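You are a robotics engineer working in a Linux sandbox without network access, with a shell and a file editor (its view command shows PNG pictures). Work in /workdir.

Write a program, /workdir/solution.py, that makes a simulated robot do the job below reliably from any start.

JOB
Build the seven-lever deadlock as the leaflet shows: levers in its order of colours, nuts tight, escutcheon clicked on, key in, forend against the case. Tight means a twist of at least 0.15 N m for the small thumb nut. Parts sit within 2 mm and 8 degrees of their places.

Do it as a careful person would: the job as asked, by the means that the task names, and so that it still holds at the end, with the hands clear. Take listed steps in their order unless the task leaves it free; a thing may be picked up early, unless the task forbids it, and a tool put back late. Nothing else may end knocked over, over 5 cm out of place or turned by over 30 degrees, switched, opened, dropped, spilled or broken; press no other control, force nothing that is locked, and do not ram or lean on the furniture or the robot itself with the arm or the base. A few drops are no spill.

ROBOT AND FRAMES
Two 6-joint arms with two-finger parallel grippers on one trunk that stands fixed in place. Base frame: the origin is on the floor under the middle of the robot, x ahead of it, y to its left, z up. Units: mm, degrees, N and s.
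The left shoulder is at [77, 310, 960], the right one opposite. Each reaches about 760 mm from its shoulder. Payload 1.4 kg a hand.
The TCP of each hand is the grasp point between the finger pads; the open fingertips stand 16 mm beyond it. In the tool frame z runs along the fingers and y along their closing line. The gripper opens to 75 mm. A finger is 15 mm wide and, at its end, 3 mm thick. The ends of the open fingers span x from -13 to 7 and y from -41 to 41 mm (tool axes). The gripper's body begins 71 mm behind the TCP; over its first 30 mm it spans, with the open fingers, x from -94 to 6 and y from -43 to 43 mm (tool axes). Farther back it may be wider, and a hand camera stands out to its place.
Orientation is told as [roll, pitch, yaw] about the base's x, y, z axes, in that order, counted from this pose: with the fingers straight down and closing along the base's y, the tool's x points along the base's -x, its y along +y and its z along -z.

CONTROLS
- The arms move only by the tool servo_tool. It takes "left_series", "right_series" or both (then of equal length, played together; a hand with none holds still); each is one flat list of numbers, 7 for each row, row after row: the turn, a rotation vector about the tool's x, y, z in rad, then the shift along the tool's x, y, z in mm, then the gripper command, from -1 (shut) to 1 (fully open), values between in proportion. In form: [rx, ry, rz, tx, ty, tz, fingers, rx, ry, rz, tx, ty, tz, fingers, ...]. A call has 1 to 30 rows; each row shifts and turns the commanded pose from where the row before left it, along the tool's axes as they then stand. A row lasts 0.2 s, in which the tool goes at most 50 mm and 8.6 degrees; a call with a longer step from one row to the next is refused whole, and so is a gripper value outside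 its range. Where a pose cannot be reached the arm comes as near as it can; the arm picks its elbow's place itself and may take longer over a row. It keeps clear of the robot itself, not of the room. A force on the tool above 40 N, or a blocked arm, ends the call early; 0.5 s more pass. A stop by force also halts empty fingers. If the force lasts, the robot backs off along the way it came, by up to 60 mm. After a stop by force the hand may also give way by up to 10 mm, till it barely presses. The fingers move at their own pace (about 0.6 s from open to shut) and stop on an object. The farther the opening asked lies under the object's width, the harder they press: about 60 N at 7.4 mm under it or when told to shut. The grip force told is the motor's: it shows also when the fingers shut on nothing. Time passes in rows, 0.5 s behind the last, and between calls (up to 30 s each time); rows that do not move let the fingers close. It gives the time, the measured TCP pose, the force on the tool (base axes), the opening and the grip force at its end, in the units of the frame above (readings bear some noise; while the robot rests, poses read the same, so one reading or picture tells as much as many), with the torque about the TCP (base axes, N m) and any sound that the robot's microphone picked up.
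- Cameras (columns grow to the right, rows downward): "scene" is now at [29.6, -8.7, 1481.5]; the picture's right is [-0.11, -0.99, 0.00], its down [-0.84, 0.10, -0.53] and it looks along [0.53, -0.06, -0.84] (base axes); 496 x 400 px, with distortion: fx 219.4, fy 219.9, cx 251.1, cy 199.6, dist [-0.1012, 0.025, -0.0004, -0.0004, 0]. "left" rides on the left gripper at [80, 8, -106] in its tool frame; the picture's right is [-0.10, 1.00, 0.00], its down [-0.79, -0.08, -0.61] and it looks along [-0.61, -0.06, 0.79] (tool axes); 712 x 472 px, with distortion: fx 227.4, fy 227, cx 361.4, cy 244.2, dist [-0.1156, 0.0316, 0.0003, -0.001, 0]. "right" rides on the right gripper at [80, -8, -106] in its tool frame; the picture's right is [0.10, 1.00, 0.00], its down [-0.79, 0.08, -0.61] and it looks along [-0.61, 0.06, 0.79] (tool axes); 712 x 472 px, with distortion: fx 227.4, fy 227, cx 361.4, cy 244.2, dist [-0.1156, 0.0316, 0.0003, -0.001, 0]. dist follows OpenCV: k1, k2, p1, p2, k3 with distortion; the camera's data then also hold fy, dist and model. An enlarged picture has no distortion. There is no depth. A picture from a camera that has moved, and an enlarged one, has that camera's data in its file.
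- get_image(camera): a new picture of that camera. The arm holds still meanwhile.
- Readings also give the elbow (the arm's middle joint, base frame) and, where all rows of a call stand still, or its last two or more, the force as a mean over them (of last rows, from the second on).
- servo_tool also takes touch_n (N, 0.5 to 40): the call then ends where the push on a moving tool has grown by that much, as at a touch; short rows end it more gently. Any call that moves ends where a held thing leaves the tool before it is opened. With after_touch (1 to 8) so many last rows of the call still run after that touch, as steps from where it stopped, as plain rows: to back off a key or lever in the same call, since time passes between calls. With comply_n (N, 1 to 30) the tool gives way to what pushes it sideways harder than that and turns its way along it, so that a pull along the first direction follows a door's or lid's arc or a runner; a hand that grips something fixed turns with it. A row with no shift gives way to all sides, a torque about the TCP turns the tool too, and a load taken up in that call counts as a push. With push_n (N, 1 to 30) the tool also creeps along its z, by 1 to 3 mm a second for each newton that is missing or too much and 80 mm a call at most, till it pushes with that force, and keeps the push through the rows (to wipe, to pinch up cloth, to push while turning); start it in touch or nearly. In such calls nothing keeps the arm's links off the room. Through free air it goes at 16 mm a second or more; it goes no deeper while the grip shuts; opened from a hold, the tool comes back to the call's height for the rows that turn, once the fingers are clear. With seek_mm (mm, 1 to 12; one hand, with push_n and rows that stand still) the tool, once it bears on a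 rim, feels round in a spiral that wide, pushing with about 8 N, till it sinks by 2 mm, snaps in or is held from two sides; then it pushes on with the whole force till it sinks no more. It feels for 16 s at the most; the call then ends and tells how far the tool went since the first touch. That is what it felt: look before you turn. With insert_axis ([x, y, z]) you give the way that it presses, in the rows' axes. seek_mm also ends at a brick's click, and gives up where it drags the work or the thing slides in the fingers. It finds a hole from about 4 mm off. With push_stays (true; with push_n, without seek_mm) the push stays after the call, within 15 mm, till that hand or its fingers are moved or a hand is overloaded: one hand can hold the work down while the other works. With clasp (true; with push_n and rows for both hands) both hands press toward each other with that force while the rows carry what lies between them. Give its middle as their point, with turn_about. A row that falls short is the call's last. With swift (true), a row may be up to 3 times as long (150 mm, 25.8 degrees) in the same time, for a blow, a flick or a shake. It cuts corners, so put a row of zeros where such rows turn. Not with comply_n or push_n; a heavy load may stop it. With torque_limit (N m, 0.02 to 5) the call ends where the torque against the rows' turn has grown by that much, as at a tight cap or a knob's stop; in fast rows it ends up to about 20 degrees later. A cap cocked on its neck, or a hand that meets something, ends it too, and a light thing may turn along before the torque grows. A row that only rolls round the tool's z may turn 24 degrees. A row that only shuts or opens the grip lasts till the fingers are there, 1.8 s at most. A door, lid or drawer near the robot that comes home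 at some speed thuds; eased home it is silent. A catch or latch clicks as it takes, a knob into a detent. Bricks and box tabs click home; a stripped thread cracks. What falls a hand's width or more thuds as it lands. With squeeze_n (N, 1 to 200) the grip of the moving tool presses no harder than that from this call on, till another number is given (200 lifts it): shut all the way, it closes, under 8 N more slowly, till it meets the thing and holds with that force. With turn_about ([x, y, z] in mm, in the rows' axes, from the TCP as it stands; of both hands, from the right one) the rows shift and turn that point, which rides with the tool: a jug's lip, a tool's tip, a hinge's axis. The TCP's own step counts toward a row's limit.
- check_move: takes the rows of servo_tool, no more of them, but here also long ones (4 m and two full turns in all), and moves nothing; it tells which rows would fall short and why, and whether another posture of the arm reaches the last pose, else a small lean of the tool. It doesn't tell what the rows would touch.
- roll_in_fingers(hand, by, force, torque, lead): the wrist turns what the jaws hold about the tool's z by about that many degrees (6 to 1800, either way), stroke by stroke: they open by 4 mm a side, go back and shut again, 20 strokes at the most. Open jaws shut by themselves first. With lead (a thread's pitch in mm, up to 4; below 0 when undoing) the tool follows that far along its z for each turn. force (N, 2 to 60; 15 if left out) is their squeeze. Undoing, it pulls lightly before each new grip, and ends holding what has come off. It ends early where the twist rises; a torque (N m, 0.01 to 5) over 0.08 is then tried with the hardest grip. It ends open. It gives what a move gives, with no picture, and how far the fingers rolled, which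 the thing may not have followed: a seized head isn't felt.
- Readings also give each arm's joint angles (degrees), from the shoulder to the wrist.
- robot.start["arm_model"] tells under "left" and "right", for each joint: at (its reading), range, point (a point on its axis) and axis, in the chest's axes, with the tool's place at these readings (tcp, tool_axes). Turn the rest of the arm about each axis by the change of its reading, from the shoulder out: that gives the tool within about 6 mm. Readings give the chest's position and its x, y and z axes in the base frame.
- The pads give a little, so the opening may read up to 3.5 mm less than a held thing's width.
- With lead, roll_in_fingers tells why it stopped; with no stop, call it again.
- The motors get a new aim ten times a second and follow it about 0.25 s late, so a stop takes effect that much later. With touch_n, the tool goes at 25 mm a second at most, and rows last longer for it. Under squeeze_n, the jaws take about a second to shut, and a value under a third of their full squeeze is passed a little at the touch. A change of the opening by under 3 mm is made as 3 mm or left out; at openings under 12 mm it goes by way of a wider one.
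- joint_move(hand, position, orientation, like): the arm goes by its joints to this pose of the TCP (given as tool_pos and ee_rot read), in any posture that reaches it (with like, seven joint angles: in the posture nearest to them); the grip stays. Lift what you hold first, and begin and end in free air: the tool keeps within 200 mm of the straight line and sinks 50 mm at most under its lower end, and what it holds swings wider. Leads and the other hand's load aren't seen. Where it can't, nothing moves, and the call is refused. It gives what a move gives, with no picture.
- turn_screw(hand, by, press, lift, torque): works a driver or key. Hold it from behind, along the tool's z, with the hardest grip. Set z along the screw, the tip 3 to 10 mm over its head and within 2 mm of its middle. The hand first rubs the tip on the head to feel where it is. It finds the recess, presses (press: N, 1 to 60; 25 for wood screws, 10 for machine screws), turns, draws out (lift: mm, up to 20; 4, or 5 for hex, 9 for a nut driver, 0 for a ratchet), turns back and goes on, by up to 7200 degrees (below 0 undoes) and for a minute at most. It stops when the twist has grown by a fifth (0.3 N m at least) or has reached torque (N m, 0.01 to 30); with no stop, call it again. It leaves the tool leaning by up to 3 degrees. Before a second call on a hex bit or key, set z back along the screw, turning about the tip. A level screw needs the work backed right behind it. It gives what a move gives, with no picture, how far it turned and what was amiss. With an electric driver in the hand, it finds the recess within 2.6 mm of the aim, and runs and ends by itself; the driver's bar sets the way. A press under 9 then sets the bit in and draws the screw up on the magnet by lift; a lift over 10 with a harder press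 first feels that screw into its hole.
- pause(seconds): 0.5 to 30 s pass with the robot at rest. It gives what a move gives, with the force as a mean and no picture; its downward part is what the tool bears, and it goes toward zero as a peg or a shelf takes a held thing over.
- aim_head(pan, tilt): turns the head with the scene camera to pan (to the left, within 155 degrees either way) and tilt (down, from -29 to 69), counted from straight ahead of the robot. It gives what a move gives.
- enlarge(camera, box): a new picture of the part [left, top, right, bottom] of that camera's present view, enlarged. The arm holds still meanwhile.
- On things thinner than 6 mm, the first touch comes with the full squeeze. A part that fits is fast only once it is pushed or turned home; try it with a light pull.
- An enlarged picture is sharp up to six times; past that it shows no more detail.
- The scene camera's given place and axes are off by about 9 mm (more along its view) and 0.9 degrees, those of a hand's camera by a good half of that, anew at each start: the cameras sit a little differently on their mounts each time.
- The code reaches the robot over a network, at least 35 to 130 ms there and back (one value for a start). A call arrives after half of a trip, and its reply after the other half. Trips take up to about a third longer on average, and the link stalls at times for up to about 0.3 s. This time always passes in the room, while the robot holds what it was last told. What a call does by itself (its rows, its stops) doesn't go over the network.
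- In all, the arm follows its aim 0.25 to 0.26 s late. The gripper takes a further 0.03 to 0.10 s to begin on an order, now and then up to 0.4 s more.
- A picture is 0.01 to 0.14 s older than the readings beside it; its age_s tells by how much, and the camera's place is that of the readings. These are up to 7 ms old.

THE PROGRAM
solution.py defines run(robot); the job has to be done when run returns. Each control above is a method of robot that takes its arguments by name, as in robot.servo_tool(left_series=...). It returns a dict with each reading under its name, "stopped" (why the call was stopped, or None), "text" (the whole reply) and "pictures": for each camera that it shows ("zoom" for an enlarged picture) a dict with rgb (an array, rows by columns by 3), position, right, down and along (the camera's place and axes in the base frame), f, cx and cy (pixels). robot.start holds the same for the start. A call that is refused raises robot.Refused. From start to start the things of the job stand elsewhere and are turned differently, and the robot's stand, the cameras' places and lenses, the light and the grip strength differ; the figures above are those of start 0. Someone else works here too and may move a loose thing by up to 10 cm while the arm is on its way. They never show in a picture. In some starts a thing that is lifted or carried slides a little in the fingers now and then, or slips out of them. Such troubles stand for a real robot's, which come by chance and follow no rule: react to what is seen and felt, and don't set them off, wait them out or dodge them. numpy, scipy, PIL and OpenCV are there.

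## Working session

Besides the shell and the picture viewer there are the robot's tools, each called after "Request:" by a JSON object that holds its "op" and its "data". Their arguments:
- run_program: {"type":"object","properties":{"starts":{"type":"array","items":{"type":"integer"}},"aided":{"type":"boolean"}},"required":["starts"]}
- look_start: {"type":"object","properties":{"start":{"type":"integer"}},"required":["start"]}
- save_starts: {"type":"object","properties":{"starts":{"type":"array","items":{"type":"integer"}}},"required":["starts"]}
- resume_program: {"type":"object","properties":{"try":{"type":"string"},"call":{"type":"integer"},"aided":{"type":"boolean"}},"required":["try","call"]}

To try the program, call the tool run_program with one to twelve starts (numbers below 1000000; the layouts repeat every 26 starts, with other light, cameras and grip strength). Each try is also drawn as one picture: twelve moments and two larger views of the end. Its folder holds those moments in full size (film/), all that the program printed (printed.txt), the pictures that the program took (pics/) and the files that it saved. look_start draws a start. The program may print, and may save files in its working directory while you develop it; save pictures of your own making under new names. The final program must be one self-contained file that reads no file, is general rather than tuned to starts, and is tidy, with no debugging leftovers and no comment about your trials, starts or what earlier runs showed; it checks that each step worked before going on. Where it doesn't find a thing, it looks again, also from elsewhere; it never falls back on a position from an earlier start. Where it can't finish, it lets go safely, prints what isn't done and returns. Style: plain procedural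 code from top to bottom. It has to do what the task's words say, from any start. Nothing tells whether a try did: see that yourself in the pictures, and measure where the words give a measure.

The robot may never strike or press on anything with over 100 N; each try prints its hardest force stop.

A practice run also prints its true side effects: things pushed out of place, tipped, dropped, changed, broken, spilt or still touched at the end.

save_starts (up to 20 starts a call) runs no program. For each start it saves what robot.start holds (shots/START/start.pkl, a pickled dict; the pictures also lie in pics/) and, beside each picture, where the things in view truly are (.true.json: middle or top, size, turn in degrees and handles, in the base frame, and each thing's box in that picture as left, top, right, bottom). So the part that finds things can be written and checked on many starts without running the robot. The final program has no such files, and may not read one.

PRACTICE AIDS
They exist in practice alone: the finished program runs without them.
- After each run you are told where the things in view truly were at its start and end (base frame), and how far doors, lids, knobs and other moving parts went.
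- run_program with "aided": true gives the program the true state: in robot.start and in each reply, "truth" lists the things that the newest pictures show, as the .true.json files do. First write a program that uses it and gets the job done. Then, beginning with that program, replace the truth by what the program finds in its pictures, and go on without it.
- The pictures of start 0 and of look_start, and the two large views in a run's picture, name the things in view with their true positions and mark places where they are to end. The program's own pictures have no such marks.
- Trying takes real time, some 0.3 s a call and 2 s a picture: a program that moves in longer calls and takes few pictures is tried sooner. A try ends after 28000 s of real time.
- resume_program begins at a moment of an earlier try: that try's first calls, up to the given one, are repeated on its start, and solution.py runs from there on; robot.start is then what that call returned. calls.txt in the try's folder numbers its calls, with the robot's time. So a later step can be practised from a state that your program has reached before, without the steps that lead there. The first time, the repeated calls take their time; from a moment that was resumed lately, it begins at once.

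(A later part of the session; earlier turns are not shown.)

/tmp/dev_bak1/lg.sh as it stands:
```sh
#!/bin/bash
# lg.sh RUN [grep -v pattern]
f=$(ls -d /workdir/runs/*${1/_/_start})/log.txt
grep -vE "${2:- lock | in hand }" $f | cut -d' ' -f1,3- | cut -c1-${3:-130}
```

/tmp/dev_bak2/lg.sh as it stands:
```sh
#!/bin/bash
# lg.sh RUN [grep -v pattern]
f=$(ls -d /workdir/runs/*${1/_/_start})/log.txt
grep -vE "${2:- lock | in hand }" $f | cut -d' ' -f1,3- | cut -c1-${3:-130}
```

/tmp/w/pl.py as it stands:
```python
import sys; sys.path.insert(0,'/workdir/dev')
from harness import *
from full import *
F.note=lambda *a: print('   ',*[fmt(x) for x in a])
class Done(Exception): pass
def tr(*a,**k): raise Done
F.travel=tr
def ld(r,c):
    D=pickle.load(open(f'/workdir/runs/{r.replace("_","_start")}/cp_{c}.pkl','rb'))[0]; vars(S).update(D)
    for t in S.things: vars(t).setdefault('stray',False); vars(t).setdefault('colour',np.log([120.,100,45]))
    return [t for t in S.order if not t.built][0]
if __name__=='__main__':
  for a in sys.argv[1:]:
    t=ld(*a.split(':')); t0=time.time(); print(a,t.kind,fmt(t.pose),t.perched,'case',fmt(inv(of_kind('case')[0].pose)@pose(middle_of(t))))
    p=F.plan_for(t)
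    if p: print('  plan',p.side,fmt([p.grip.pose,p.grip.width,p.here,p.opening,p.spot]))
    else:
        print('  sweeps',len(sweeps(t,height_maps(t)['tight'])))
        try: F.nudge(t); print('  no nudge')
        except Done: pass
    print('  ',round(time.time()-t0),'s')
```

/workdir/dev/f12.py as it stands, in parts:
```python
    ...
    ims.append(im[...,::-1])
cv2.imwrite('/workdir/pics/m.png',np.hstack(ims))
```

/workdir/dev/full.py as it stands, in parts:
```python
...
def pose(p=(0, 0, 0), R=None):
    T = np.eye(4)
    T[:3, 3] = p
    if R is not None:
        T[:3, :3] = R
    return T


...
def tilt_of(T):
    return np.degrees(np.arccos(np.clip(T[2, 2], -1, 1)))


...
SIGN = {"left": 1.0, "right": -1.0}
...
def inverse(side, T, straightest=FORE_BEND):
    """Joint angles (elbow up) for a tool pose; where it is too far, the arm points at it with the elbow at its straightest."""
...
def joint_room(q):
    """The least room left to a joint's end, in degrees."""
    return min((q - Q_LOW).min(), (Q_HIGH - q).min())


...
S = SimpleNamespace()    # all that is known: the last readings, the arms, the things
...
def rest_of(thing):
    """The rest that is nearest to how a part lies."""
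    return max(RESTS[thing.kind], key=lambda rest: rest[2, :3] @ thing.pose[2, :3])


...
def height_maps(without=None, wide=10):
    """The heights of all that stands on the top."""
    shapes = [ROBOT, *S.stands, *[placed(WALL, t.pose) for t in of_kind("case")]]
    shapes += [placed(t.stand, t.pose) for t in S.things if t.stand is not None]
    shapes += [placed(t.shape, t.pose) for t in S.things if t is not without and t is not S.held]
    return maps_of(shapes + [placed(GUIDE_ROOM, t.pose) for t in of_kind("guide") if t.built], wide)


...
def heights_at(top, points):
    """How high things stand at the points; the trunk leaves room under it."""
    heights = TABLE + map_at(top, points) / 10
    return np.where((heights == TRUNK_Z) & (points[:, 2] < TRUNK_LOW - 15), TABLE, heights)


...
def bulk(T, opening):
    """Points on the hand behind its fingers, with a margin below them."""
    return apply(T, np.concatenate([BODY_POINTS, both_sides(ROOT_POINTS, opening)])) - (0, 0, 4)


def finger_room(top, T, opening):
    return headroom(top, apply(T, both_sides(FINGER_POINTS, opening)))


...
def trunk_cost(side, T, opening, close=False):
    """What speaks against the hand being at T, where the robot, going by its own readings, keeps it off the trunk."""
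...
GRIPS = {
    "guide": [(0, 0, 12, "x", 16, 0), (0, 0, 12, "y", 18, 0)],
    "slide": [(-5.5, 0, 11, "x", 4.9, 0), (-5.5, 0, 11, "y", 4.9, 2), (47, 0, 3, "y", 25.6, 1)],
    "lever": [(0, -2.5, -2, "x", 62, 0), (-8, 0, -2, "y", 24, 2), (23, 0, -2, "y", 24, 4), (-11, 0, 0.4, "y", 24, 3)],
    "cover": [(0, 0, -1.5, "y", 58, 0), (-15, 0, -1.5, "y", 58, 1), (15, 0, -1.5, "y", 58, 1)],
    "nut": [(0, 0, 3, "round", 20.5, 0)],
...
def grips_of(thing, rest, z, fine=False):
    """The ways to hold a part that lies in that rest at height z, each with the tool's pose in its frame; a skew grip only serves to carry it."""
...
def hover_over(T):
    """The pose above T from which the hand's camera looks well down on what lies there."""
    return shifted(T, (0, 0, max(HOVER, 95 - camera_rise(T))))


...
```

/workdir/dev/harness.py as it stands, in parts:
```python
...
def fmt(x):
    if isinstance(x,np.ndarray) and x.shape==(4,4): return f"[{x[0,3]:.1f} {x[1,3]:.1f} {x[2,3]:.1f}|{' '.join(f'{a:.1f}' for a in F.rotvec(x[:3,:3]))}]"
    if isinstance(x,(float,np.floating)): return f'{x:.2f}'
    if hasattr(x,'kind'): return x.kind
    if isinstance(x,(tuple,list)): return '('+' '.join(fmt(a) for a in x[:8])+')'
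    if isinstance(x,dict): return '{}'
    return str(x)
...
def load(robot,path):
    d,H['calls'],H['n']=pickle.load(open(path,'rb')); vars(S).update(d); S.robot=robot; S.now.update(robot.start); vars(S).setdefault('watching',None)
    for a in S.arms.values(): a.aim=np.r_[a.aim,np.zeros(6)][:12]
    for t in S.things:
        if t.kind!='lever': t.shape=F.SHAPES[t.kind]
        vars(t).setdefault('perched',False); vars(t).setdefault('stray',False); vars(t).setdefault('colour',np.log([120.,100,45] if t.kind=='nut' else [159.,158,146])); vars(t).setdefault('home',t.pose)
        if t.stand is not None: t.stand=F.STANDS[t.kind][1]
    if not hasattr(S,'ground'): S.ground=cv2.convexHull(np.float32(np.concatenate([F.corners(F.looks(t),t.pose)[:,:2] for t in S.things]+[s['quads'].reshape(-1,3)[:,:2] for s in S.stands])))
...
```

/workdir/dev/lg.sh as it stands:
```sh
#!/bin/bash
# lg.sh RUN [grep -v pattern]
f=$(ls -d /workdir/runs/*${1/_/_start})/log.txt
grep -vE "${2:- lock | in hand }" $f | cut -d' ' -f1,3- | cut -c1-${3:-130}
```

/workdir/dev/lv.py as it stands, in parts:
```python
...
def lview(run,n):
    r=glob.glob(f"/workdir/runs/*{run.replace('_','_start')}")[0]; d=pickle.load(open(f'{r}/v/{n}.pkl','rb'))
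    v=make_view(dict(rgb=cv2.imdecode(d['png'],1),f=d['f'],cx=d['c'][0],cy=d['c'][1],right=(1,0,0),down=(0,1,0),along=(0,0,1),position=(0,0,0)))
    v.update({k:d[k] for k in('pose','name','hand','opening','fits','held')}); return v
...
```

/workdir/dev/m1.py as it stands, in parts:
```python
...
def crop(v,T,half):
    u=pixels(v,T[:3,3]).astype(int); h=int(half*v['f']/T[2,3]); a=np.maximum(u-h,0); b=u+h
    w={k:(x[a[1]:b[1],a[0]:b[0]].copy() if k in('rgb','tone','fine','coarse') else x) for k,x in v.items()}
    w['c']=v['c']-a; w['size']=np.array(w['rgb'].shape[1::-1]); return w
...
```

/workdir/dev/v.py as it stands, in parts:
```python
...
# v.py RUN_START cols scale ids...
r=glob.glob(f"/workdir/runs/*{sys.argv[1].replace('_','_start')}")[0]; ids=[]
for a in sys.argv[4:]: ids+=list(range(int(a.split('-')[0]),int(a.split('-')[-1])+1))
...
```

```bash
cd /workdir/dev; ./lg.sh 76_133 'zzz' 150 | head -40
```

```text
275 v68 CHECKPOINT lost lever real 1
280 v69 lying lever ()
280 v69 lying lever ((0.74 4.02 [144.7 81.9 750.7|-29.1 0.4 154.2]) (0.73 4.01 [144.5 81.9 750.6|-28.8 2.6 154.2]) (0.73 3.98 [144.6 81.8 750.6|-28.6 
282 v70 confirm lever [144.7 81.9 750.7|-29.1 0.4 154.2] ((0.76 3.80 [145.6 83.6 752.4|-28.9 2.0 154.4]) (0.76 3.79 [146.3 82.5 753.6|-29.0 3.0 154.1]
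282 v70 found again lever [145.6 83.6 751.3|-28.9 2.0 154.4] True
282 v70 CHECKPOINT lost lever real 51
285 v71 bearings 0.70 [1.2 -3.2 0.6|-0.4 0.1 -0.1]
285 v71 lying lever ()
285 v71 lying lever ()
301 v72 lying lever ()
301 v72 lying lever ((0.57 2.61 [434.7 177.6 767.5|-23.3 156.6 18.9]) (0.56 2.57 [434.8 177.7 767.5|-24.0 155.6 25.3]) (0.54 2.51 [435.1 177.6 768.4|-
303 v73 bearings 0.78 [0.1 1.7 2.8|0.5 0.0 -0.1]
303 v73 confirm lever [434.7 177.6 767.5|-23.3 156.6 18.9] ()
305 v74 bearings 0.66 [2.1 -0.2 2.8|0.1 -0.3 -0.2]
305 v74 confirm lever [452.7 122.3 769.7|-31.3 141.9 11.8] ()
307 v75 bearings 0.70 [0.7 -2.7 1.1|-0.4 0.0 -0.1]
307 v75 lying lever ()
307 v75 lying lever ()
310 v76 bearings 0.73 [2.0 -0.3 0.4|0.1 0.4 0.3]
310 v76 lying lever ((0.47 2.21 [262.4 -65.9 773.5|9.0 -3.4 -102.3]) (0.47 2.18 [263.1 -66.2 774.8|9.1 -7.5 -101.9]) (0.47 2.15 [262.5 -65.9 774.0|7.1
310 v76 lying lever ((0.47 2.21 [262.4 -65.9 773.5|9.0 -3.4 -102.3]) (0.47 2.18 [263.1 -66.2 774.8|9.1 -7.5 -101.9]) (0.47 2.15 [262.5 -65.9 774.0|7.1
312 v77 bearings 0.71 [1.8 -0.0 -0.6|0.4 0.1 -0.2]
312 v77 confirm lever [262.4 -65.9 773.5|9.0 -3.4 -102.3] ()
314 v78 bearings 0.78 [0.4 -2.8 -0.6|-0.4 0.6 -0.1]
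314 v78 confirm lever [280.5 -67.8 770.6|-94.4 125.5 -26.4] ((0.45 1.43 [268.9 -60.8 774.0|90.1 -111.4 -47.2]))
317 v79 lying lever ()
317 v79 lying lever ()
319 v80 bearings 0.79 [0.1 -0.7 0.8|-0.0 0.0 -0.1]
319 v80 lying lever ((0.48 1.67 [156.9 84.2 759.8|-30.7 5.8 154.7]) (0.45 1.54 [147.8 82.5 752.1|-29.8 4.2 154.5]))
319 v80 lying lever ((0.75 4.93 [462.3 125.8 759.2|17.0 0.8 -157.1]) (0.68 4.31 [461.5 125.5 763.4|-33.9 163.2 14.5]) (0.72 4.21 [443.4 180.0 762.3|16
321 v81 bearings 0.67 [-0.1 0.8 -0.3|-0.1 0.5 0.4]
321 v81 confirm lever [462.3 125.8 759.2|17.0 0.8 -157.1] ()
323 v82 bearings 0.66 [-0.6 -1.6 -0.1|-0.1 0.4 0.2]
323 v82 confirm lever [462.3 125.8 759.2|17.0 0.8 -157.1] ()
326 v83 bearings 0.73 [-3.1 -0.6 -3.4|-0.2 0.9 0.4]
326 v83 lying lever ()
326 v83 lying lever ()
329 v84 bearings 0.76 [-1.5 0.5 -1.7|-0.0 -0.0 0.1]
329 v84 lying lever ()
329 v84 lying lever ((0.59 3.35 [442.6 185.1 769.0|-33.3 166.8 7.3]) (0.59 3.35 [443.1 184.4 764.3|-21.1 1.7 -170.0]) (0.56 2.98 [443.6 184.3 767.5|12
```

```bash
cd /workdir/dev; grep -n -i "lever" parts.py | head; cd /tmp/w; cat > r133.py <<'E'
from pl import *
t=ld('076_133','282'); print(fmt(t.pose))
rest=rest_of(t); maps=[height_maps(w,5) for w in (None,t)]
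F.GRIPS['lever'].append((-19,0,-2,'y',21,6))
for side in SIGN:
  rows=[]
  for g in grips_of(t,rest,t.pose[2,3],True):
    T=t.pose@g.pose; q=np.array([inverse(side,P) for P in (T,hover_over(T))])
    rm=min(joint_room(q),joint_room(q-S.arms[side].usual))
    if rm>2 and trunk_cost(side,T,36,True)<np.inf:
        B=bulk(T,36); hr=B[:,2]-heights_at(maps[1]['wide'],B)
        rows.append((rm,q[0],trunk_cost(side,T,36,True),tilt_of(T),finger_room(maps[0]['near'],T,36),finger_room(maps[1]['near'],T,36),hr.min(),g.width))
  for r in sorted(rows,key=lambda r:r[2])[:8]: print(side,fmt(r))
E
python3 r133.py
```

```text
5:# The lock's frame lies on the table under the case: x runs toward the bolt, y toward the levers.
7:FLOOR, RIM, LEVER, TAIL, COVER = 25.0, 48.0, 2.62, 3.5, 4.0
34:def lever_shape(cut):
40:    return solid(edge, 0, LEVER, [circle(-23, 0, 6.5), gate])
101:CUTS = [lever_shape(cut) for cut in range(len(BELLIES))]
107:    "lever": CUTS[2],
120:    "lever": [(180, 0, 0), *SIDES[:2]],
130:    "lever": (18.0, plain(join(block(-29, 29, -31, 31, -18, -8), block(-20, -14, -31, 31, -8, 0), block(14, 20, -31, 31, -8, 0)))),
140:    "lever": SHAPES["lever"],
[145.6 83.6 751.3|-28.9 2.0 154.4]
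```

```bash
cd /workdir/dev; ./lg.sh 74_137 'lying cover \(\)|bearings' 150 | grep -A70 "DROP cover" | cut -c1-150
```

```text
380 v91 DROP cover 0.59 [420.4 -52.3 812.0|-0.4 0.1 -75.8]
382 v91 SLIPPED cover [419.2 -53.4 809.6|-0.7 -0.0 -75.8]
385 v91 CHECKPOINT lost cover real 1088
387 v92 lying cover ((0.42 2.26 [443.9 -85.5 752.9|152.1 -94.1 -1.8]) (0.41 2.17 [443.8 -85.3 753.6|151.3 -93.7 -2.7]) (0.40 2.10 [443.8 -85.6 755.8|-
387 v92 lying cover ((0.42 2.26 [443.9 -85.5 752.9|152.1 -94.1 -1.8]) (0.41 2.17 [443.8 -85.3 753.6|151.3 -93.7 -2.7]) (0.40 2.10 [443.8 -85.6 755.8|-
389 v93 confirm cover [443.9 -85.5 752.9|152.1 -94.1 -1.8] ()
391 v94 confirm cover [376.5 7.9 796.2|-120.0 118.3 12.7] ()
407 v95 lying cover ((0.39 2.04 [447.3 -115.4 764.9|-10.7 0.4 -65.6]) (0.39 2.03 [447.3 -115.5 764.7|-10.8 0.0 -65.7]) (0.38 1.95 [447.2 -115.4 764.8|
407 v95 lying cover ((0.55 3.71 [325.6 11.6 789.0|26.6 24.4 90.2]) (0.53 3.55 [324.6 10.2 787.9|25.7 29.8 86.3]) (0.52 3.41 [324.3 11.6 788.4|29.1 27.
409 v96 confirm cover [325.6 11.6 789.0|26.6 24.4 90.2] ()
411 v97 confirm cover [457.4 -238.5 786.9|43.4 4.5 163.1] ((0.45 3.07 [473.4 -225.4 740.0|0.0 0.0 -97.0]) (0.40 2.17 [474.1 -225.6 763.6|7.9 -5.1 -97.
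414 v98 lying cover ((0.49 2.99 [372.1 -20.5 787.6|0.8 -3.9 90.6]) (0.48 2.87 [372.1 -20.4 787.2|3.0 -1.9 90.6]) (0.48 2.83 [372.1 -20.5 787.4|4.1 0.1
416 v99 confirm cover [372.1 -20.5 787.6|0.8 -3.9 90.6] ()
416 v99 lying cover ((0.49 2.99 [372.1 -20.5 787.6|0.8 -3.9 90.6]) (0.48 2.87 [372.1 -20.4 787.2|3.0 -1.9 90.6]) (0.45 2.87 [371.8 -28.6 792.4|-122.0 
422 v102 lying cover ((0.50 3.33 [328.6 -0.8 791.5|-0.8 5.7 88.8]) (0.49 3.18 [327.8 -1.4 792.6|-1.2 7.0 88.0]) (0.48 3.04 [327.1 0.3 789.9|6.3 8.5 90
424 v103 confirm cover [328.6 -0.8 791.5|-0.8 5.7 88.8] ()
424 v103 lying cover ((0.49 3.26 [328.9 -0.7 790.9|-0.9 5.5 88.8]) (0.48 3.11 [328.0 -1.1 792.3|-0.6 6.4 88.5]) (0.47 3.06 [327.2 0.3 789.6|6.4 8.7 89
427 v104 lying cover ((0.44 2.78 [484.9 -245.8 777.3|11.0 175.0 0.2]) (0.43 2.69 [484.9 -245.8 777.3|10.9 175.0 0.6]) (0.43 2.63 [484.7 -245.8 776.8|1
427 v104 lying cover ((0.45 2.75 [462.7 -264.2 771.2|122.0 107.7 20.5]) (0.45 2.69 [462.7 -264.2 771.6|125.4 110.6 17.9]) (0.44 2.63 [462.7 -264.2 771
430 v105 confirm cover [462.7 -264.2 771.2|122.0 107.7 20.5] ()
432 v106 confirm cover [484.7 -245.8 776.7|11.2 177.6 -0.0] ((0.48 3.29 [493.7 -247.1 772.0|4.0 -1.7 -6.9]) (0.48 3.23 [493.7 -247.1 771.9|4.5 -1.0 -6
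432 v106 found again cover [493.7 -247.1 774.0|4.0 -1.7 -6.9] True
432 v106 plan cover right [-2.5 0.0 15.3|0.0 163.0 0.0] 1.54 inf 75 [270.0 -90.0 740.0|0.0 0.0 120.0]
434 v107 locate cover (0.26) [-0.9 -1.2 -1.8|-1.6 -4.1 1.1]
435 v108 locate cover (0.41) [-9.1 -1.9 -5.7|-3.9 1.6 0.1]
435 v108 plan cover right [-2.5 0.0 17.4|0.0 163.0 0.0] 2.73 inf 75 [270.0 -90.0 740.0|0.0 0.0 120.0]
437 v109 locate cover (0.40) [-1.7 0.2 -0.1|-0.4 0.9 -0.1]
442 v109 at grip [-0.5 0.4 -0.1|-0.2 -0.1 0.0]
443 v109 gripped 4.00 58
445 v109 plan cover right [-2.5 0.0 17.4|0.0 163.0 0.0] 6.71 inf 75 [270.0 -90.0 740.0|0.0 0.0 120.0]
447 v110 locate cover (0.40) [0.1 -0.1 -0.1|-0.2 -0.3 -0.1]
450 v110 at grip [0.5 -0.2 -0.1|-0.2 0.2 0.0]
451 v110 gripped 58.90 58
453 v111 in hand cover 0.36 [-1.0 -0.3 1.0|0.0 -0.2 0.4]
464 v111 set down cover [-2.4 -2.4 -14.8|0.6 0.4 0.1]
465 v111 let go 0.00 2.70 12
468 v111 plan cover right [-0.4 0.0 16.4|180.0 -0.0 0.0] 0.00 0.00 75 None
473 v112 locate cover (0.18) [-8.0 3.3 0.3|0.0 0.0 3.9]
474 v113 locate cover (0.14) [-25.0 13.4 2.0|0.0 0.1 -13.7]
474 v113 CHECKPOINT lost cover real 1904
476 v114 lying cover ((0.44 2.75 [285.4 -125.2 744.9|82.8 154.0 -12.4]) (0.40 2.03 [285.0 -125.3 746.4|79.9 150.7 2.5]) (0.39 1.98 [285.4 -125.3 745.1
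476 v114 lying cover ((0.43 2.61 [285.3 -124.8 746.4|-3.7 7.5 123.3]) (0.42 2.49 [285.2 -124.7 746.6|-1.9 8.2 123.2]) (0.43 2.40 [285.1 -125.1 746.8|-
479 v115 confirm cover [285.3 -124.8 746.4|-3.7 7.5 123.3] ()
496 v116 lying cover ((0.39 2.51 [296.8 -95.2 744.4|-52.7 171.8 -0.1]))
496 v116 lying cover ((0.39 2.51 [296.8 -95.2 744.4|-52.7 171.8 -0.1]) (0.45 2.48 [333.5 11.9 788.3|-36.0 39.0 -79.8]) (0.42 2.22 [348.0 1.1 792.7|120
498 v117 confirm cover [296.8 -95.2 744.4|-52.7 171.8 -0.1] ()
500 v118 confirm cover [333.5 11.9 788.3|-36.0 39.0 -79.8] ()
502 v119 lying cover ((0.46 2.82 [332.7 -10.5 793.2|-118.5 117.0 -17.7]) (0.45 2.76 [333.0 -10.4 792.8|-118.5 116.7 -18.5]) (0.45 2.76 [333.2 -10.5 79
504 v120 confirm cover [332.7 -10.5 793.2|-118.5 117.0 -17.7] ()
507 v121 confirm cover [322.1 -1.9 787.2|-18.7 21.6 -85.4] ()
510 v122 lying cover ((0.47 2.81 [373.1 -20.7 784.5|3.7 -1.1 90.4]) (0.47 2.79 [373.1 -20.7 784.6|5.3 0.8 90.4]) (0.47 2.76 [373.1 -20.7 784.5|1.3 -3.
510 v122 lying cover ((0.47 3.08 [373.1 -20.5 786.2|-2.6 -9.8 90.0]) (0.48 2.83 [373.2 -20.5 785.6|-1.2 -9.6 90.1]) (0.48 2.83 [373.2 -20.5 785.8|-2.0
512 v123 confirm cover [373.1 -20.5 786.2|-2.6 -9.8 90.0] ()
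515 v124 confirm cover [457.0 -112.3 755.2|-2.9 6.2 115.8] ()
520 v126 lying cover ((0.45 2.03 [330.7 26.1 796.6|119.9 121.8 13.9]) (0.42 1.76 [330.5 26.6 797.0|124.4 128.0 11.3]))
520 v126 lying cover ((0.45 2.03 [330.7 26.1 796.6|119.9 121.8 13.9]) (0.42 1.76 [330.5 26.6 797.0|124.4 128.0 11.3]) (0.39 1.49 [332.0 24.8 789.0|-5.
522 v127 confirm cover [330.7 26.1 796.6|119.9 121.8 13.9] ()
526 v129 lying cover ((0.64 4.18 [420.7 92.1 767.4|22.0 41.2 109.3]) (0.64 4.12 [420.6 92.1 767.5|22.1 41.3 109.4]) (0.56 3.56 [421.2 92.4 767.7|21.2 
528 v130 confirm cover [420.7 92.1 767.4|22.0 41.2 109.3] ()
531 v131 confirm cover [420.7 92.1 767.4|22.0 41.2 109.3] ()
536 v133 lying cover ((0.46 3.19 [600.3 -293.0 778.2|34.7 171.7 28.9]) (0.46 2.94 [600.3 -292.9 777.8|34.6 172.3 30.7]) (0.42 2.42 [602.1 -288.0 761.4
536 v133 lying cover ((0.46 3.19 [600.3 -293.0 778.2|34.7 171.7 28.9]) (0.46 2.94 [600.3 -292.9 777.8|34.6 172.3 30.7]) (0.42 2.56 [599.4 -295.4 785.3
538 v134 confirm cover [600.3 -293.0 778.2|34.7 171.7 28.9] ((0.46 3.14 [604.4 -282.3 755.9|35.5 173.9 -1.3]) (0.38 1.90 [603.7 -282.0 757.8|35.6 174.
540 v135 confirm cover [602.1 -288.0 761.4|174.2 -35.8 -0.4] ((0.43 2.47 [602.1 -288.9 761.7|176.1 -35.2 -2.1]) (0.42 2.41 [602.1 -288.6 759.8|173.1 -
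540 v135 found again cover [602.1 -288.9 763.7|176.1 -35.2 -2.1] True
540 v135 plan cover right [-30.4 0.0 -12.6|-54.1 0.0 -171.7] 3.23 inf 75 [271.0 -91.7 788.5|-77.5 44.7 99.2]
542 v136 locate cover (0.32) [-7.3 -9.1 -2.4|0.4 0.1 -0.1]
543 v137 locate cover (0.30) [-10.4 -10.0 0.3|1.0 1.2 0.3]
543 v137 CHECKPOINT lost cover real 2579
545 v138 lying cover ((0.39 1.99 [603.0 -279.9 760.8|-35.9 -176.3 0.9]) (0.39 1.99 [603.1 -280.0 760.7|35.7 176.2 -0.1]) (0.39 1.97 [603.0 -279.9 760.
545 v138 lying cover ((0.39 1.99 [603.0 -279.9 760.8|-35.9 -176.3 0.9]) (0.39 1.99 [603.1 -280.0 760.7|35.7 176.2 -0.1]) (0.39 1.97 [603.0 -279.9 760.
```

```bash
cd /workdir/dev; grep -n -A12 "def cover_shape" parts.py; grep -n '"cover"' parts.py; cat > crop.py <<'E'
# crop.py RUN_START x,y,z size first last [most]
import pickle,cv2,numpy as np,glob,sys
r=glob.glob(f"/workdir/runs/*{sys.argv[1].replace('_','_start')}")[0]; p=[*map(float,sys.argv[2].split(',')),1]; h=int(sys.argv[3])//2; ims=[]
for n in range(int(sys.argv[4]),int(sys.argv[5])+1):
    try: v=pickle.load(open(f'{r}/v/{n}.pkl','rb'))
    except Exception: continue
    im=cv2.imdecode(v['png'],1)[...,::-1]; P=np.linalg.inv(v['pose'])@p; u=(P[:2]/P[2]*v['f']+v['c']).astype(int)
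    if P[2]>0 and 0<u[0]<im.shape[1] and 0<u[1]<im.shape[0]:
        im=np.pad(im,((h,h),(h,h),(0,0))); c=(255*(im[u[1]:u[1]+2*h,u[0]:u[0]+2*h]/255.)**.7).astype(np.uint8); cv2.putText(c,str(n),(4,16),0,.6,(0,255,255),1); ims.append(c)
ims=ims[:int(sys.argv[6]) if len(sys.argv)>6 else 4]; c=min(4,len(ims)); ims+=[0*ims[0]]*(-len(ims)%c)
cv2.imwrite('/workdir/pics/m.png',np.vstack([np.hstack(ims[i:i+c]) for i in range(0,len(ims),c)]))
E
python3 crop.py 74_137 430,-55,771 380 92 123 8
```

```text
49:def cover_shape():
50-    x, y = POCKET
51-    holes = [circle(*PIVOT, 6.6), rect(x - 7.4, x + 7.4, y - 9.85, y + 9.85), *[circle(*stud, 5.8) for stud in STUDS]]
52-    return solid(rect(-50, 50, -29, 29, 2), 0, COVER, holes)
53-
54-
55-def key_shape():
56-    bow = circle(0, 0, 2, 32) * (12.8, 10.9) + (0, 58.8)
57-    return join(solid(circle(0, 0, 5.5), 0, 48), block(-1.2, 1.2, -9.4, -2.5, 0.8, 17), solid(circle(0, 0, 7.9), 36.7, 39.2),
58-                upright(solid(bow, -1.85, 1.85, [circle(0, 62.6, 7.6)])))
59-
60-
61-def forend_shape():
108:    "cover": cover_shape(),
121:    "cover": [(180, 0, 0)],
131:    "cover": (18.0, join(block(-35, 35, -27, 27, -18, -8), block(-35, 35, -17.9, -12.1, -8, 0), block(-35, 35, 12.1, 17.9, -8, 0))),
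141:    "cover": STANDS["cover"][1],
```

View /workdir/pics/m.png

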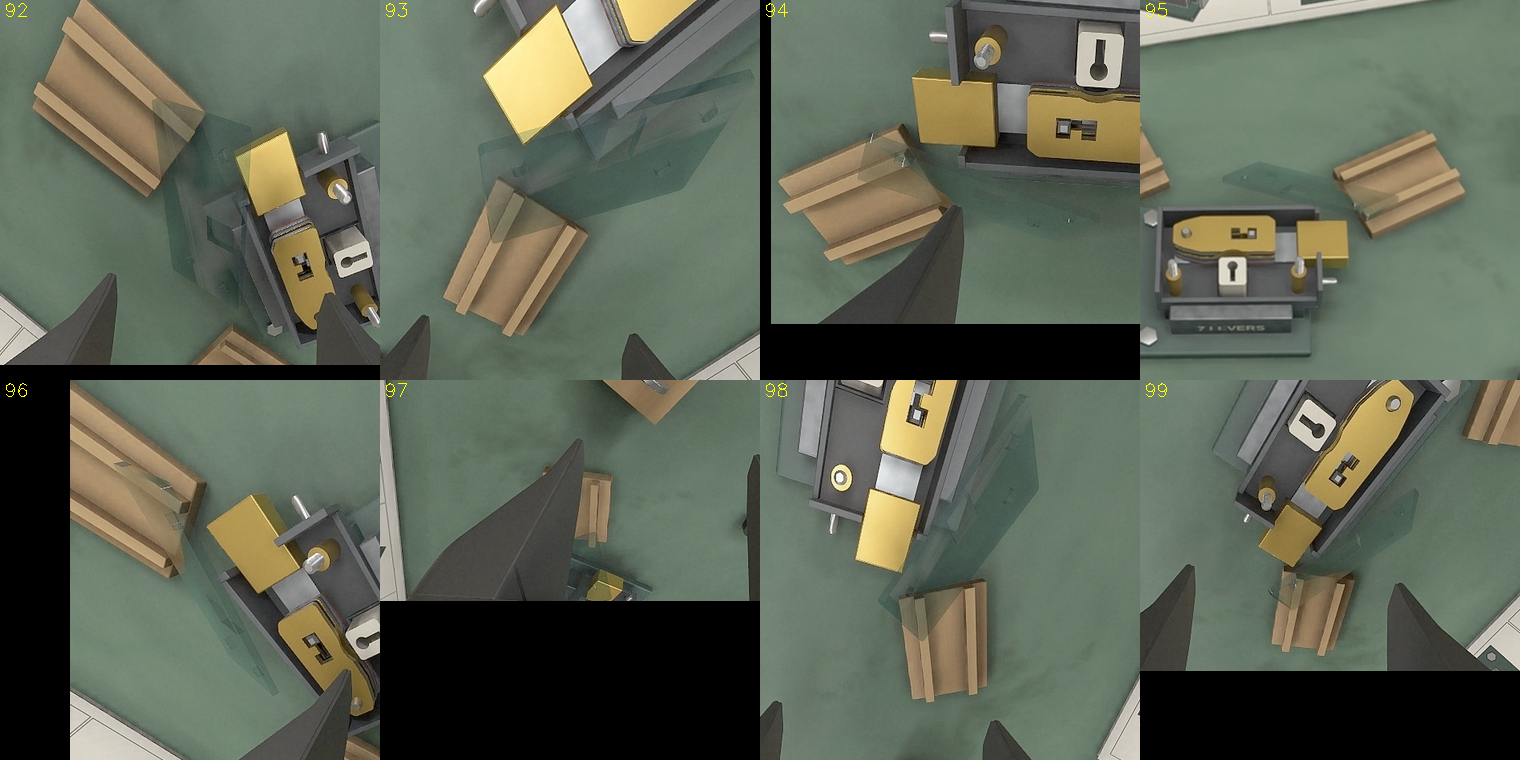

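```bash
cd /workdir/runs; for f in 0[5-7]*/log.txt; do grep -B1 "found again cover" $f | grep confirm | sed "s|^|$(dirname $f) |" | sed -E 's/confirm cover \[[^]]*\] \(\(//' | cut -c1-75; done; cd /workdir/dev;  ./lg.sh 74_136 'lying forend \(\)|bearings' 150 | grep -A24 "DROP forend" | cut -c1-150; ./lg.sh 74_131 'lying slide \(\)|bearings' 150 | grep -A30 "DROP slide" | cut -c1-150
```

```text
066_start108 256 625s v74 0.64 5.34 [400.0 -107.1 748.8|-11.1 -5.5 -112.2])
067_start112 306 636s v87 0.44 2.62 [453.1 -75.0 758.7|-0.2 0.6 -80.2]) (0.
067_start115 431 1035s v98 0.66 5.16 [380.5 -225.8 757.1|-0.4 1.0 -99.2]) (
067_start116 448 1115s v109 0.48 3.31 [483.0 -72.1 753.6|-13.2 -12.4 -92.2]
067_start48 357 830s v100 0.54 4.10 [388.5 -54.6 792.6|-117.3 -115.0 22.3])
067_start48 372 914s v103 0.60 4.69 [385.1 -44.9 799.4|-118.2 -117.9 15.3])
067_start48 381 966s v107 0.55 4.18 [388.4 -56.9 790.3|-5.2 -4.1 -90.3]) (0
067_start48 411 1055s v116 0.50 3.33 [388.3 -57.7 781.9|2.5 0.8 -90.4]) (0.
067_start48 445 1176s v126 0.63 5.12 [383.8 -58.3 799.9|-121.8 -119.3 16.7]
067_start48 453 1220s v130 0.54 4.13 [387.3 -58.5 795.9|114.4 -117.2 -17.6]
067_start48 461 1284s v134 0.48 3.14 [384.6 -56.2 787.0|126.1 124.7 4.1]) (
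067_start48 467 1361s v137 0.52 3.69 [386.2 -56.5 784.9|5.1 -5.5 -90.5]) (0
067_start48 481 1418s v141 0.58 4.59 [387.1 -58.4 797.9|-117.9 -115.5 22.6]
067_start48 491 1476s v145 0.42 2.52 [387.0 -53.8 795.1|-114.4 -114.8 21.2]
067_start48 506 1555s v148 0.58 4.69 [386.8 -42.4 802.0|-114.6 -114.1 21.1]
067_start48 515 1602s v152 0.59 4.75 [386.2 -54.5 789.5|13.1 14.0 88.3]) (0
067_start48 534 1703s v158 0.60 4.69 [387.6 -55.9 785.4|-0.4 0.8 -90.2]) (0
067_start49 301 665s v81 0.43 2.45 [557.5 -113.9 751.3|110.1 -132.9 -12.7])
067_start49 326 770s v84 0.74 6.74 [471.7 -345.3 740.2|0.5 0.3 -115.7]) (0.
067_start49 336 802s v88 0.64 5.37 [452.9 -408.7 741.4|-1.3 -0.7 -115.5]) (
067_start50 338 774s v87 0.51 3.42 [461.4 -36.3 765.5|22.8 24.8 -84.1]) (0.
073_start48 375 852s v102 0.60 4.80 [377.1 -194.3 750.0|-114.5 -138.5 -0.6]
073_start48 401 935s v105 0.63 5.29 [310.4 -371.3 739.4|0.2 -0.2 61.0]) (0.
074_start130 488 1074s v120 0.54 3.90 [607.2 -10.0 745.7|-8.6 10.3 -93.5]) 
074_start130 501 1153s v123 0.57 4.26 [607.1 -10.9 746.4|-8.7 10.3 -93.6]) 
074_start130 531 1256s v127 0.56 4.09 [607.3 -10.8 746.3|-8.5 10.3 -93.4]) 
074_start130 561 1381s v131 0.51 3.68 [507.9 1.2 792.6|115.2 -118.3 -18.0])
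074_start130 587 1492s v137 0.50 3.46 [495.8 -6.8 786.7|-27.1 -10.1 84.4]) 
074_start130 612 1568s v143 0.46 2.92 [495.5 -7.3 785.2|-25.6 -17.4 85.4]) 
074_start130 642 1688s v151 0.46 2.94 [494.6 -7.3 787.8|-24.1 -18.1 86.0]) 
074_start130 670 1816s v158 0.55 4.02 [607.3 -11.2 746.6|-8.6 10.2 -93.5]) 
074_start130 682 1872s v161 0.43 2.55 [607.1 -11.0 746.5|-8.6 10.0 -93.6]) 
074_start132 329 675s v90 0.61 4.94 [383.3 -51.7 775.1|15.2 15.6 -88.6]) (0
074_start134 367 801s v98 0.64 5.32 [360.4 -161.7 758.0|1.5 -0.4 -118.9]) (
074_start135 423 976s v100 0.53 4.01 [431.4 80.0 798.9|-18.3 14.8 -85.4]) (
074_start135 451 1078s v104 0.57 4.47 [431.6 80.9 795.7|-19.9 18.5 -86.1]) 
074_start135 458 1132s v108 0.59 4.78 [431.3 80.4 797.5|-18.8 13.0 -86.4]) 
074_start135 476 1197s v112 0.55 4.22 [431.6 81.1 795.7|-20.2 18.4 -86.2]) 
074_start135 484 1247s v116 0.58 4.64 [431.4 80.5 797.7|-19.3 14.4 -86.5]) 
074_start135 511 1338s v120 0.56 4.33 [431.6 81.0 795.9|-20.2 18.3 -86.3]) 
074_start135 518 1392s v124 0.63 4.72 [431.6 80.6 798.3|-18.1 13.6 -86.3]) 
074_start136 361 826s v86 0.54 4.02 [576.0 -175.1 764.7|-1.1 0.4 -104.7]) (
074_start137 432 1163s v106 0.48 3.29 [493.7 -247.1 772.0|4.0 -1.7 -6.9]) (
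074_start137 540 1675s v135 0.43 2.47 [602.1 -288.9 761.7|176.1 -35.2 -2.1]
074_start137 649 2371s v178 0.56 4.35 [283.1 354.9 756.8|3.9 -3.1 -81.8]) (
074_start137 694 2526s v189 0.56 4.15 [299.6 358.9 761.3|-133.6 116.8 -4.2]
074_start137 749 2679s v200 0.71 5.98 [306.7 363.2 746.2|-13.3 11.8 -82.3])
074_start137 769 2731s v206 0.57 4.57 [309.6 363.4 758.1|1.7 -1.1 -82.5]) (
074_start137 799 2799s v214 0.60 4.87 [308.2 364.9 749.4|123.3 -109.4 -17.3
074_start137 830 2898s v222 0.70 5.79 [308.7 362.5 749.5|-111.4 -125.4 19.5
074_start137 884 3091s v240 0.62 4.67 [307.6 363.0 753.7|3.0 5.5 96.6]) (0.
074_start138 483 1220s v115 0.38 2.00 [450.0 -60.3 755.3|-3.0 -1.0 -83.3]))
074_start138 496 1281s v118 0.53 3.92 [432.3 -61.3 752.4|21.0 -17.7 -80.3])
650 v153 DROP forend 0.42 [617.1 -281.7 777.5|-1.7 2.2 -83.8]
652 v153 SLIPPED forend [619.8 -282.6 781.2|-1.1 1.5 -83.8]
655 v153 CHECKPOINT lost forend real 1670
673 v155 lying forend ((0.50 2.40 [500.8 -33.3 779.1|1.7 -93.8 -0.4]) (0.51 2.40 [500.9 -33.3 779.0|1.5 -94.1 -0.3]) (0.49 2.31 [501.1 -33.7 778.7|0.0
673 v155 lying forend ((0.60 3.17 [507.6 -33.3 776.4|4.3 -127.0 -3.3]) (0.60 3.16 [508.5 -33.2 775.1|4.3 -123.3 -3.1]) (0.59 3.10 [507.9 -33.1 775.5|3
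675 v156 confirm forend [507.6 -33.3 776.4|4.3 -127.0 -3.3] ()
677 v157 confirm forend [494.8 -29.0 798.4|29.9 -113.9 -16.0] ()
679 v158 lying forend ((0.68 2.99 [619.8 -283.1 741.0|-0.0 -0.0 -84.4]))
681 v159 confirm forend [619.8 -283.1 741.0|-0.0 -0.0 -84.4] ()
683 v160 confirm forend [619.8 -283.1 741.0|-0.0 -0.0 -84.4] ()
683 v160 lying forend ((0.68 2.99 [619.8 -283.1 741.0|-0.0 -0.0 -84.4]) (0.46 2.20 [590.7 -195.6 772.8|-129.7 47.6 112.9]) (0.45 2.19 [559.6 -185.0 76
685 v161 confirm forend [590.7 -195.6 772.8|-129.7 47.6 112.9] ((0.45 1.68 [575.1 -183.8 732.8|-0.1 -0.9 -14.8]))
687 v162 lying forend ((0.77 4.20 [692.8 -305.6 766.8|-79.7 -42.3 -22.0]) (0.76 4.18 [692.8 -306.0 766.9|-80.7 -42.2 -22.5]) (0.77 4.17 [684.5 -272.4 
689 v163 confirm forend [692.8 -305.6 766.8|-79.7 -42.3 -22.0] ((0.56 2.29 [701.0 -302.1 764.3|-77.9 -49.5 -30.5]) (0.57 2.23 [700.9 -302.1 764.3|-78.
689 v163 found again forend [701.0 -302.1 769.1|-77.9 -49.5 -30.5] True
689 v163 nudge forend right [658.5 -293.1 806.1|-105.4 105.4 -36.3] [35.  0.  0.]
691 v164 locate forend (0.17) [-4.5 11.2 0.8|-3.3 2.5 8.8]
692 v165 locate forend (0.15) [18.1 -8.7 7.0|-0.2 1.8 6.3]
692 v165 CHECKPOINT lost forend real 2178
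694 v166 lying forend ((0.76 4.02 [699.1 -300.7 763.2|-83.4 -46.5 -30.9]) (0.76 3.99 [699.0 -300.2 763.1|-82.6 -46.7 -30.5]) (0.76 3.98 [699.1 -300.2 
696 v167 confirm forend [699.1 -300.7 763.2|-83.4 -46.5 -30.9] ()
698 v168 confirm forend [699.1 -300.7 763.2|-83.4 -46.5 -30.9] ((0.71 3.25 [719.5 -267.8 741.1|71.4 13.5 -149.4]) (0.72 3.20 [720.4 -272.2 741.3|74.5 
698 v168 found again forend [719.5 -267.8 743.1|71.4 13.5 -149.4] True
698 v168 nudge forend right [688.8 -274.0 774.5|-105.4 105.4 -36.3] [10.  0.  0.]
700 v169 locate forend (0.18) [8.1 -6.0 0.3|-2.9 4.0 -4.7]
103 v29 DROP slide 0.82 [379.2 29.3 812.5|-0.3 0.5 -91.6]
105 v29 SLIPPED slide [379.5 29.4 814.5|-0.3 0.4 -91.6]
110 v30 lock 0.55 [-2.5 4.5 0.9|0.2 0.1 0.6]
110 v30 seated slide 0.13 0.13 [0.1 0.5 -0.2|0.3 0.4 0.4]
114 v31 lock 0.48 [-0.2 -1.0 1.5|-0.5 0.1 -0.1]
114 v31 seated slide 0.20 0.07 [0.2 0.7 28.2|0.2 -0.5 -0.7]
118 v32 lock 0.52 [0.0 1.4 1.3|-0.1 0.0 -0.0]
118 v32 seated slide 0.24 0.24 [0.1 0.0 0.0|-0.5 -0.4 -0.1]
118 v32 CHECKPOINT lost slide real 272
136 v34 lying slide ((0.73 3.97 [375.9 23.4 774.5|-75.4 62.3 -64.9]) (0.72 3.90 [375.9 23.4 774.4|-75.2 62.1 -64.9]) (0.72 3.90 [375.9 23.4 774.3|-75.
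138 v35 confirm slide [375.9 23.4 774.5|-75.4 62.3 -64.9] ((0.67 3.49 [372.0 23.3 778.5|-74.3 61.7 -65.1]) (0.67 3.49 [372.0 23.2 778.6|-74.3 61.7 -65
138 v35 found again slide [372.0 23.3 788.5|-74.3 61.7 -65.1] True
138 v35 nudge slide right [410.6 -9.0 802.5|137.9 -115.7 0.0] [-47.5  -6.9  20. ]
140 v36 locate slide (0.54) [3.5 3.6 -0.5|-1.2 2.0 2.5]
145 v36 CHECKPOINT lost slide real 554
147 v37 lying slide ((0.75 4.17 [375.1 24.0 777.4|-75.0 61.7 -64.8]) (0.75 4.14 [375.1 24.0 777.4|-75.0 61.6 -64.8]) (0.75 4.09 [375.1 24.0 777.4|-75.
149 v38 confirm slide [375.1 24.0 777.4|-75.0 61.7 -64.8] ((0.64 3.30 [375.3 24.2 776.3|-72.9 61.4 -65.6]) (0.64 3.30 [375.3 24.2 776.3|-72.9 61.3 -65
149 v38 found again slide [375.3 24.2 777.1|-72.9 61.4 -65.6] True
149 v38 CHECKPOINT lost slide real 645
151 v39 lying slide ((0.77 3.95 [374.6 22.7 781.6|-74.6 70.0 -56.8]) (0.73 3.71 [374.5 23.4 780.7|-71.0 72.9 -52.8]) (0.75 3.70 [375.3 22.6 781.6|-73.
153 v40 confirm slide [374.6 22.7 781.6|-74.6 70.0 -56.8] ((0.61 3.17 [375.1 24.1 776.5|-72.7 61.5 -65.5]) (0.61 3.12 [375.1 24.1 776.5|-72.7 61.5 -65
153 v40 found again slide [375.1 24.1 777.2|-72.7 61.5 -65.5] True
153 v40 CHECKPOINT lost slide real 807
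155 v41 lying slide ((0.47 1.91 [367.8 21.1 809.5|-114.9 -132.0 -2.0]))
157 v42 confirm slide [367.8 21.1 809.5|-114.9 -132.0 -2.0] ((0.66 3.52 [375.1 24.0 776.5|-72.8 61.2 -65.1]) (0.66 3.50 [375.1 24.0 776.5|-72.8 61.2 -
157 v42 found again slide [375.1 24.0 777.2|-72.8 61.2 -65.1] True
157 v42 CHECKPOINT lost slide real 1000
159 v43 lying slide ((0.68 3.74 [374.9 24.2 778.0|-75.2 61.1 -65.7]) (0.68 3.74 [375.0 24.1 777.6|-75.1 61.4 -65.4]) (0.68 3.70 [375.1 24.1 777.5|-75.
161 v44 confirm slide [374.9 24.2 778.0|-75.2 61.1 -65.7] ((0.61 3.09 [375.4 24.2 776.3|-73.0 61.2 -65.7]) (0.61 3.09 [375.3 24.3 776.3|-72.9 61.2 -65
161 v44 found again slide [375.4 24.2 777.1|-73.0 61.2 -65.7] True
161 v44 CHECKPOINT lost slide real 1101
```

```bash
cd /workdir/dev; ./lg.sh 74_136 'lying forend \(\)|bearings' 130 | grep -A60 "^700 v169" | grep -v "lying\|confirm.*()$" | cut -c1-130 | head -30; python3 crop.py 74_136 680,-285,765 380 153 175 8
```

```text
700 v169 locate forend (0.18) [8.1 -6.0 0.3|-2.9 4.0 -4.7]
701 v170 locate forend (0.23) [16.8 -0.3 7.2|0.1 1.0 -4.2]
701 v170 CHECKPOINT lost forend real 2272
733 v179 confirm forend [686.1 -275.1 766.3|88.2 -23.7 42.9] ((0.58 3.29 [678.7 -290.6 775.9|-36.5 120.2 51.4]) (0.58 3.28 [678.4 
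733 v179 found again forend [678.7 -290.6 777.9|-36.5 120.2 51.4] True
733 v179 nudge forend right [663.4 -282.2 794.1|-119.8 83.9 -28.9] [30.3 17.5  0. ]
735 v180 locate forend (0.12) [1.5 -9.9 -0.2|3.2 2.2 -8.7]
736 v181 locate forend (0.12) [3.2 -5.1 -0.1|0.9 3.1 -13.7]
736 v181 CHECKPOINT lost forend real 2646
741 v183 confirm forend [683.0 -308.9 777.1|-38.5 123.4 60.8] ((0.53 2.34 [675.1 -288.6 775.8|-34.3 121.1 46.0]) (0.54 2.08 [691.1
767 v189 confirm forend [670.1 -292.0 787.2|-34.1 130.8 54.4] ((0.52 1.97 [662.7 -298.7 770.5|-71.4 79.3 90.7]) (0.52 1.94 [662.6 
Traceback recent call last):
 File "/workdir/dev/full.py", line 2491, in run
   install(to_do[0])
   ~~~~~~~^^^^^^^^^^
 File "/workdir/dev/full.py", line 2295, in install
   find_again(thing)
   ~~~~~~~~~~^^^^^^^
 File "/workdir/dev/harness.py", line 101, in find_again
   S.seek=True; save('lost '+t.kind); S.seek=False; _find(t)
                                                    ~~~~~^^^
 File "/workdir/dev/full.py", line 1571, in find_again
   raise Stuck(f"the {thing.kind} is nowhere to be seen")
full.Stuck: forend is nowhere to be seen
```

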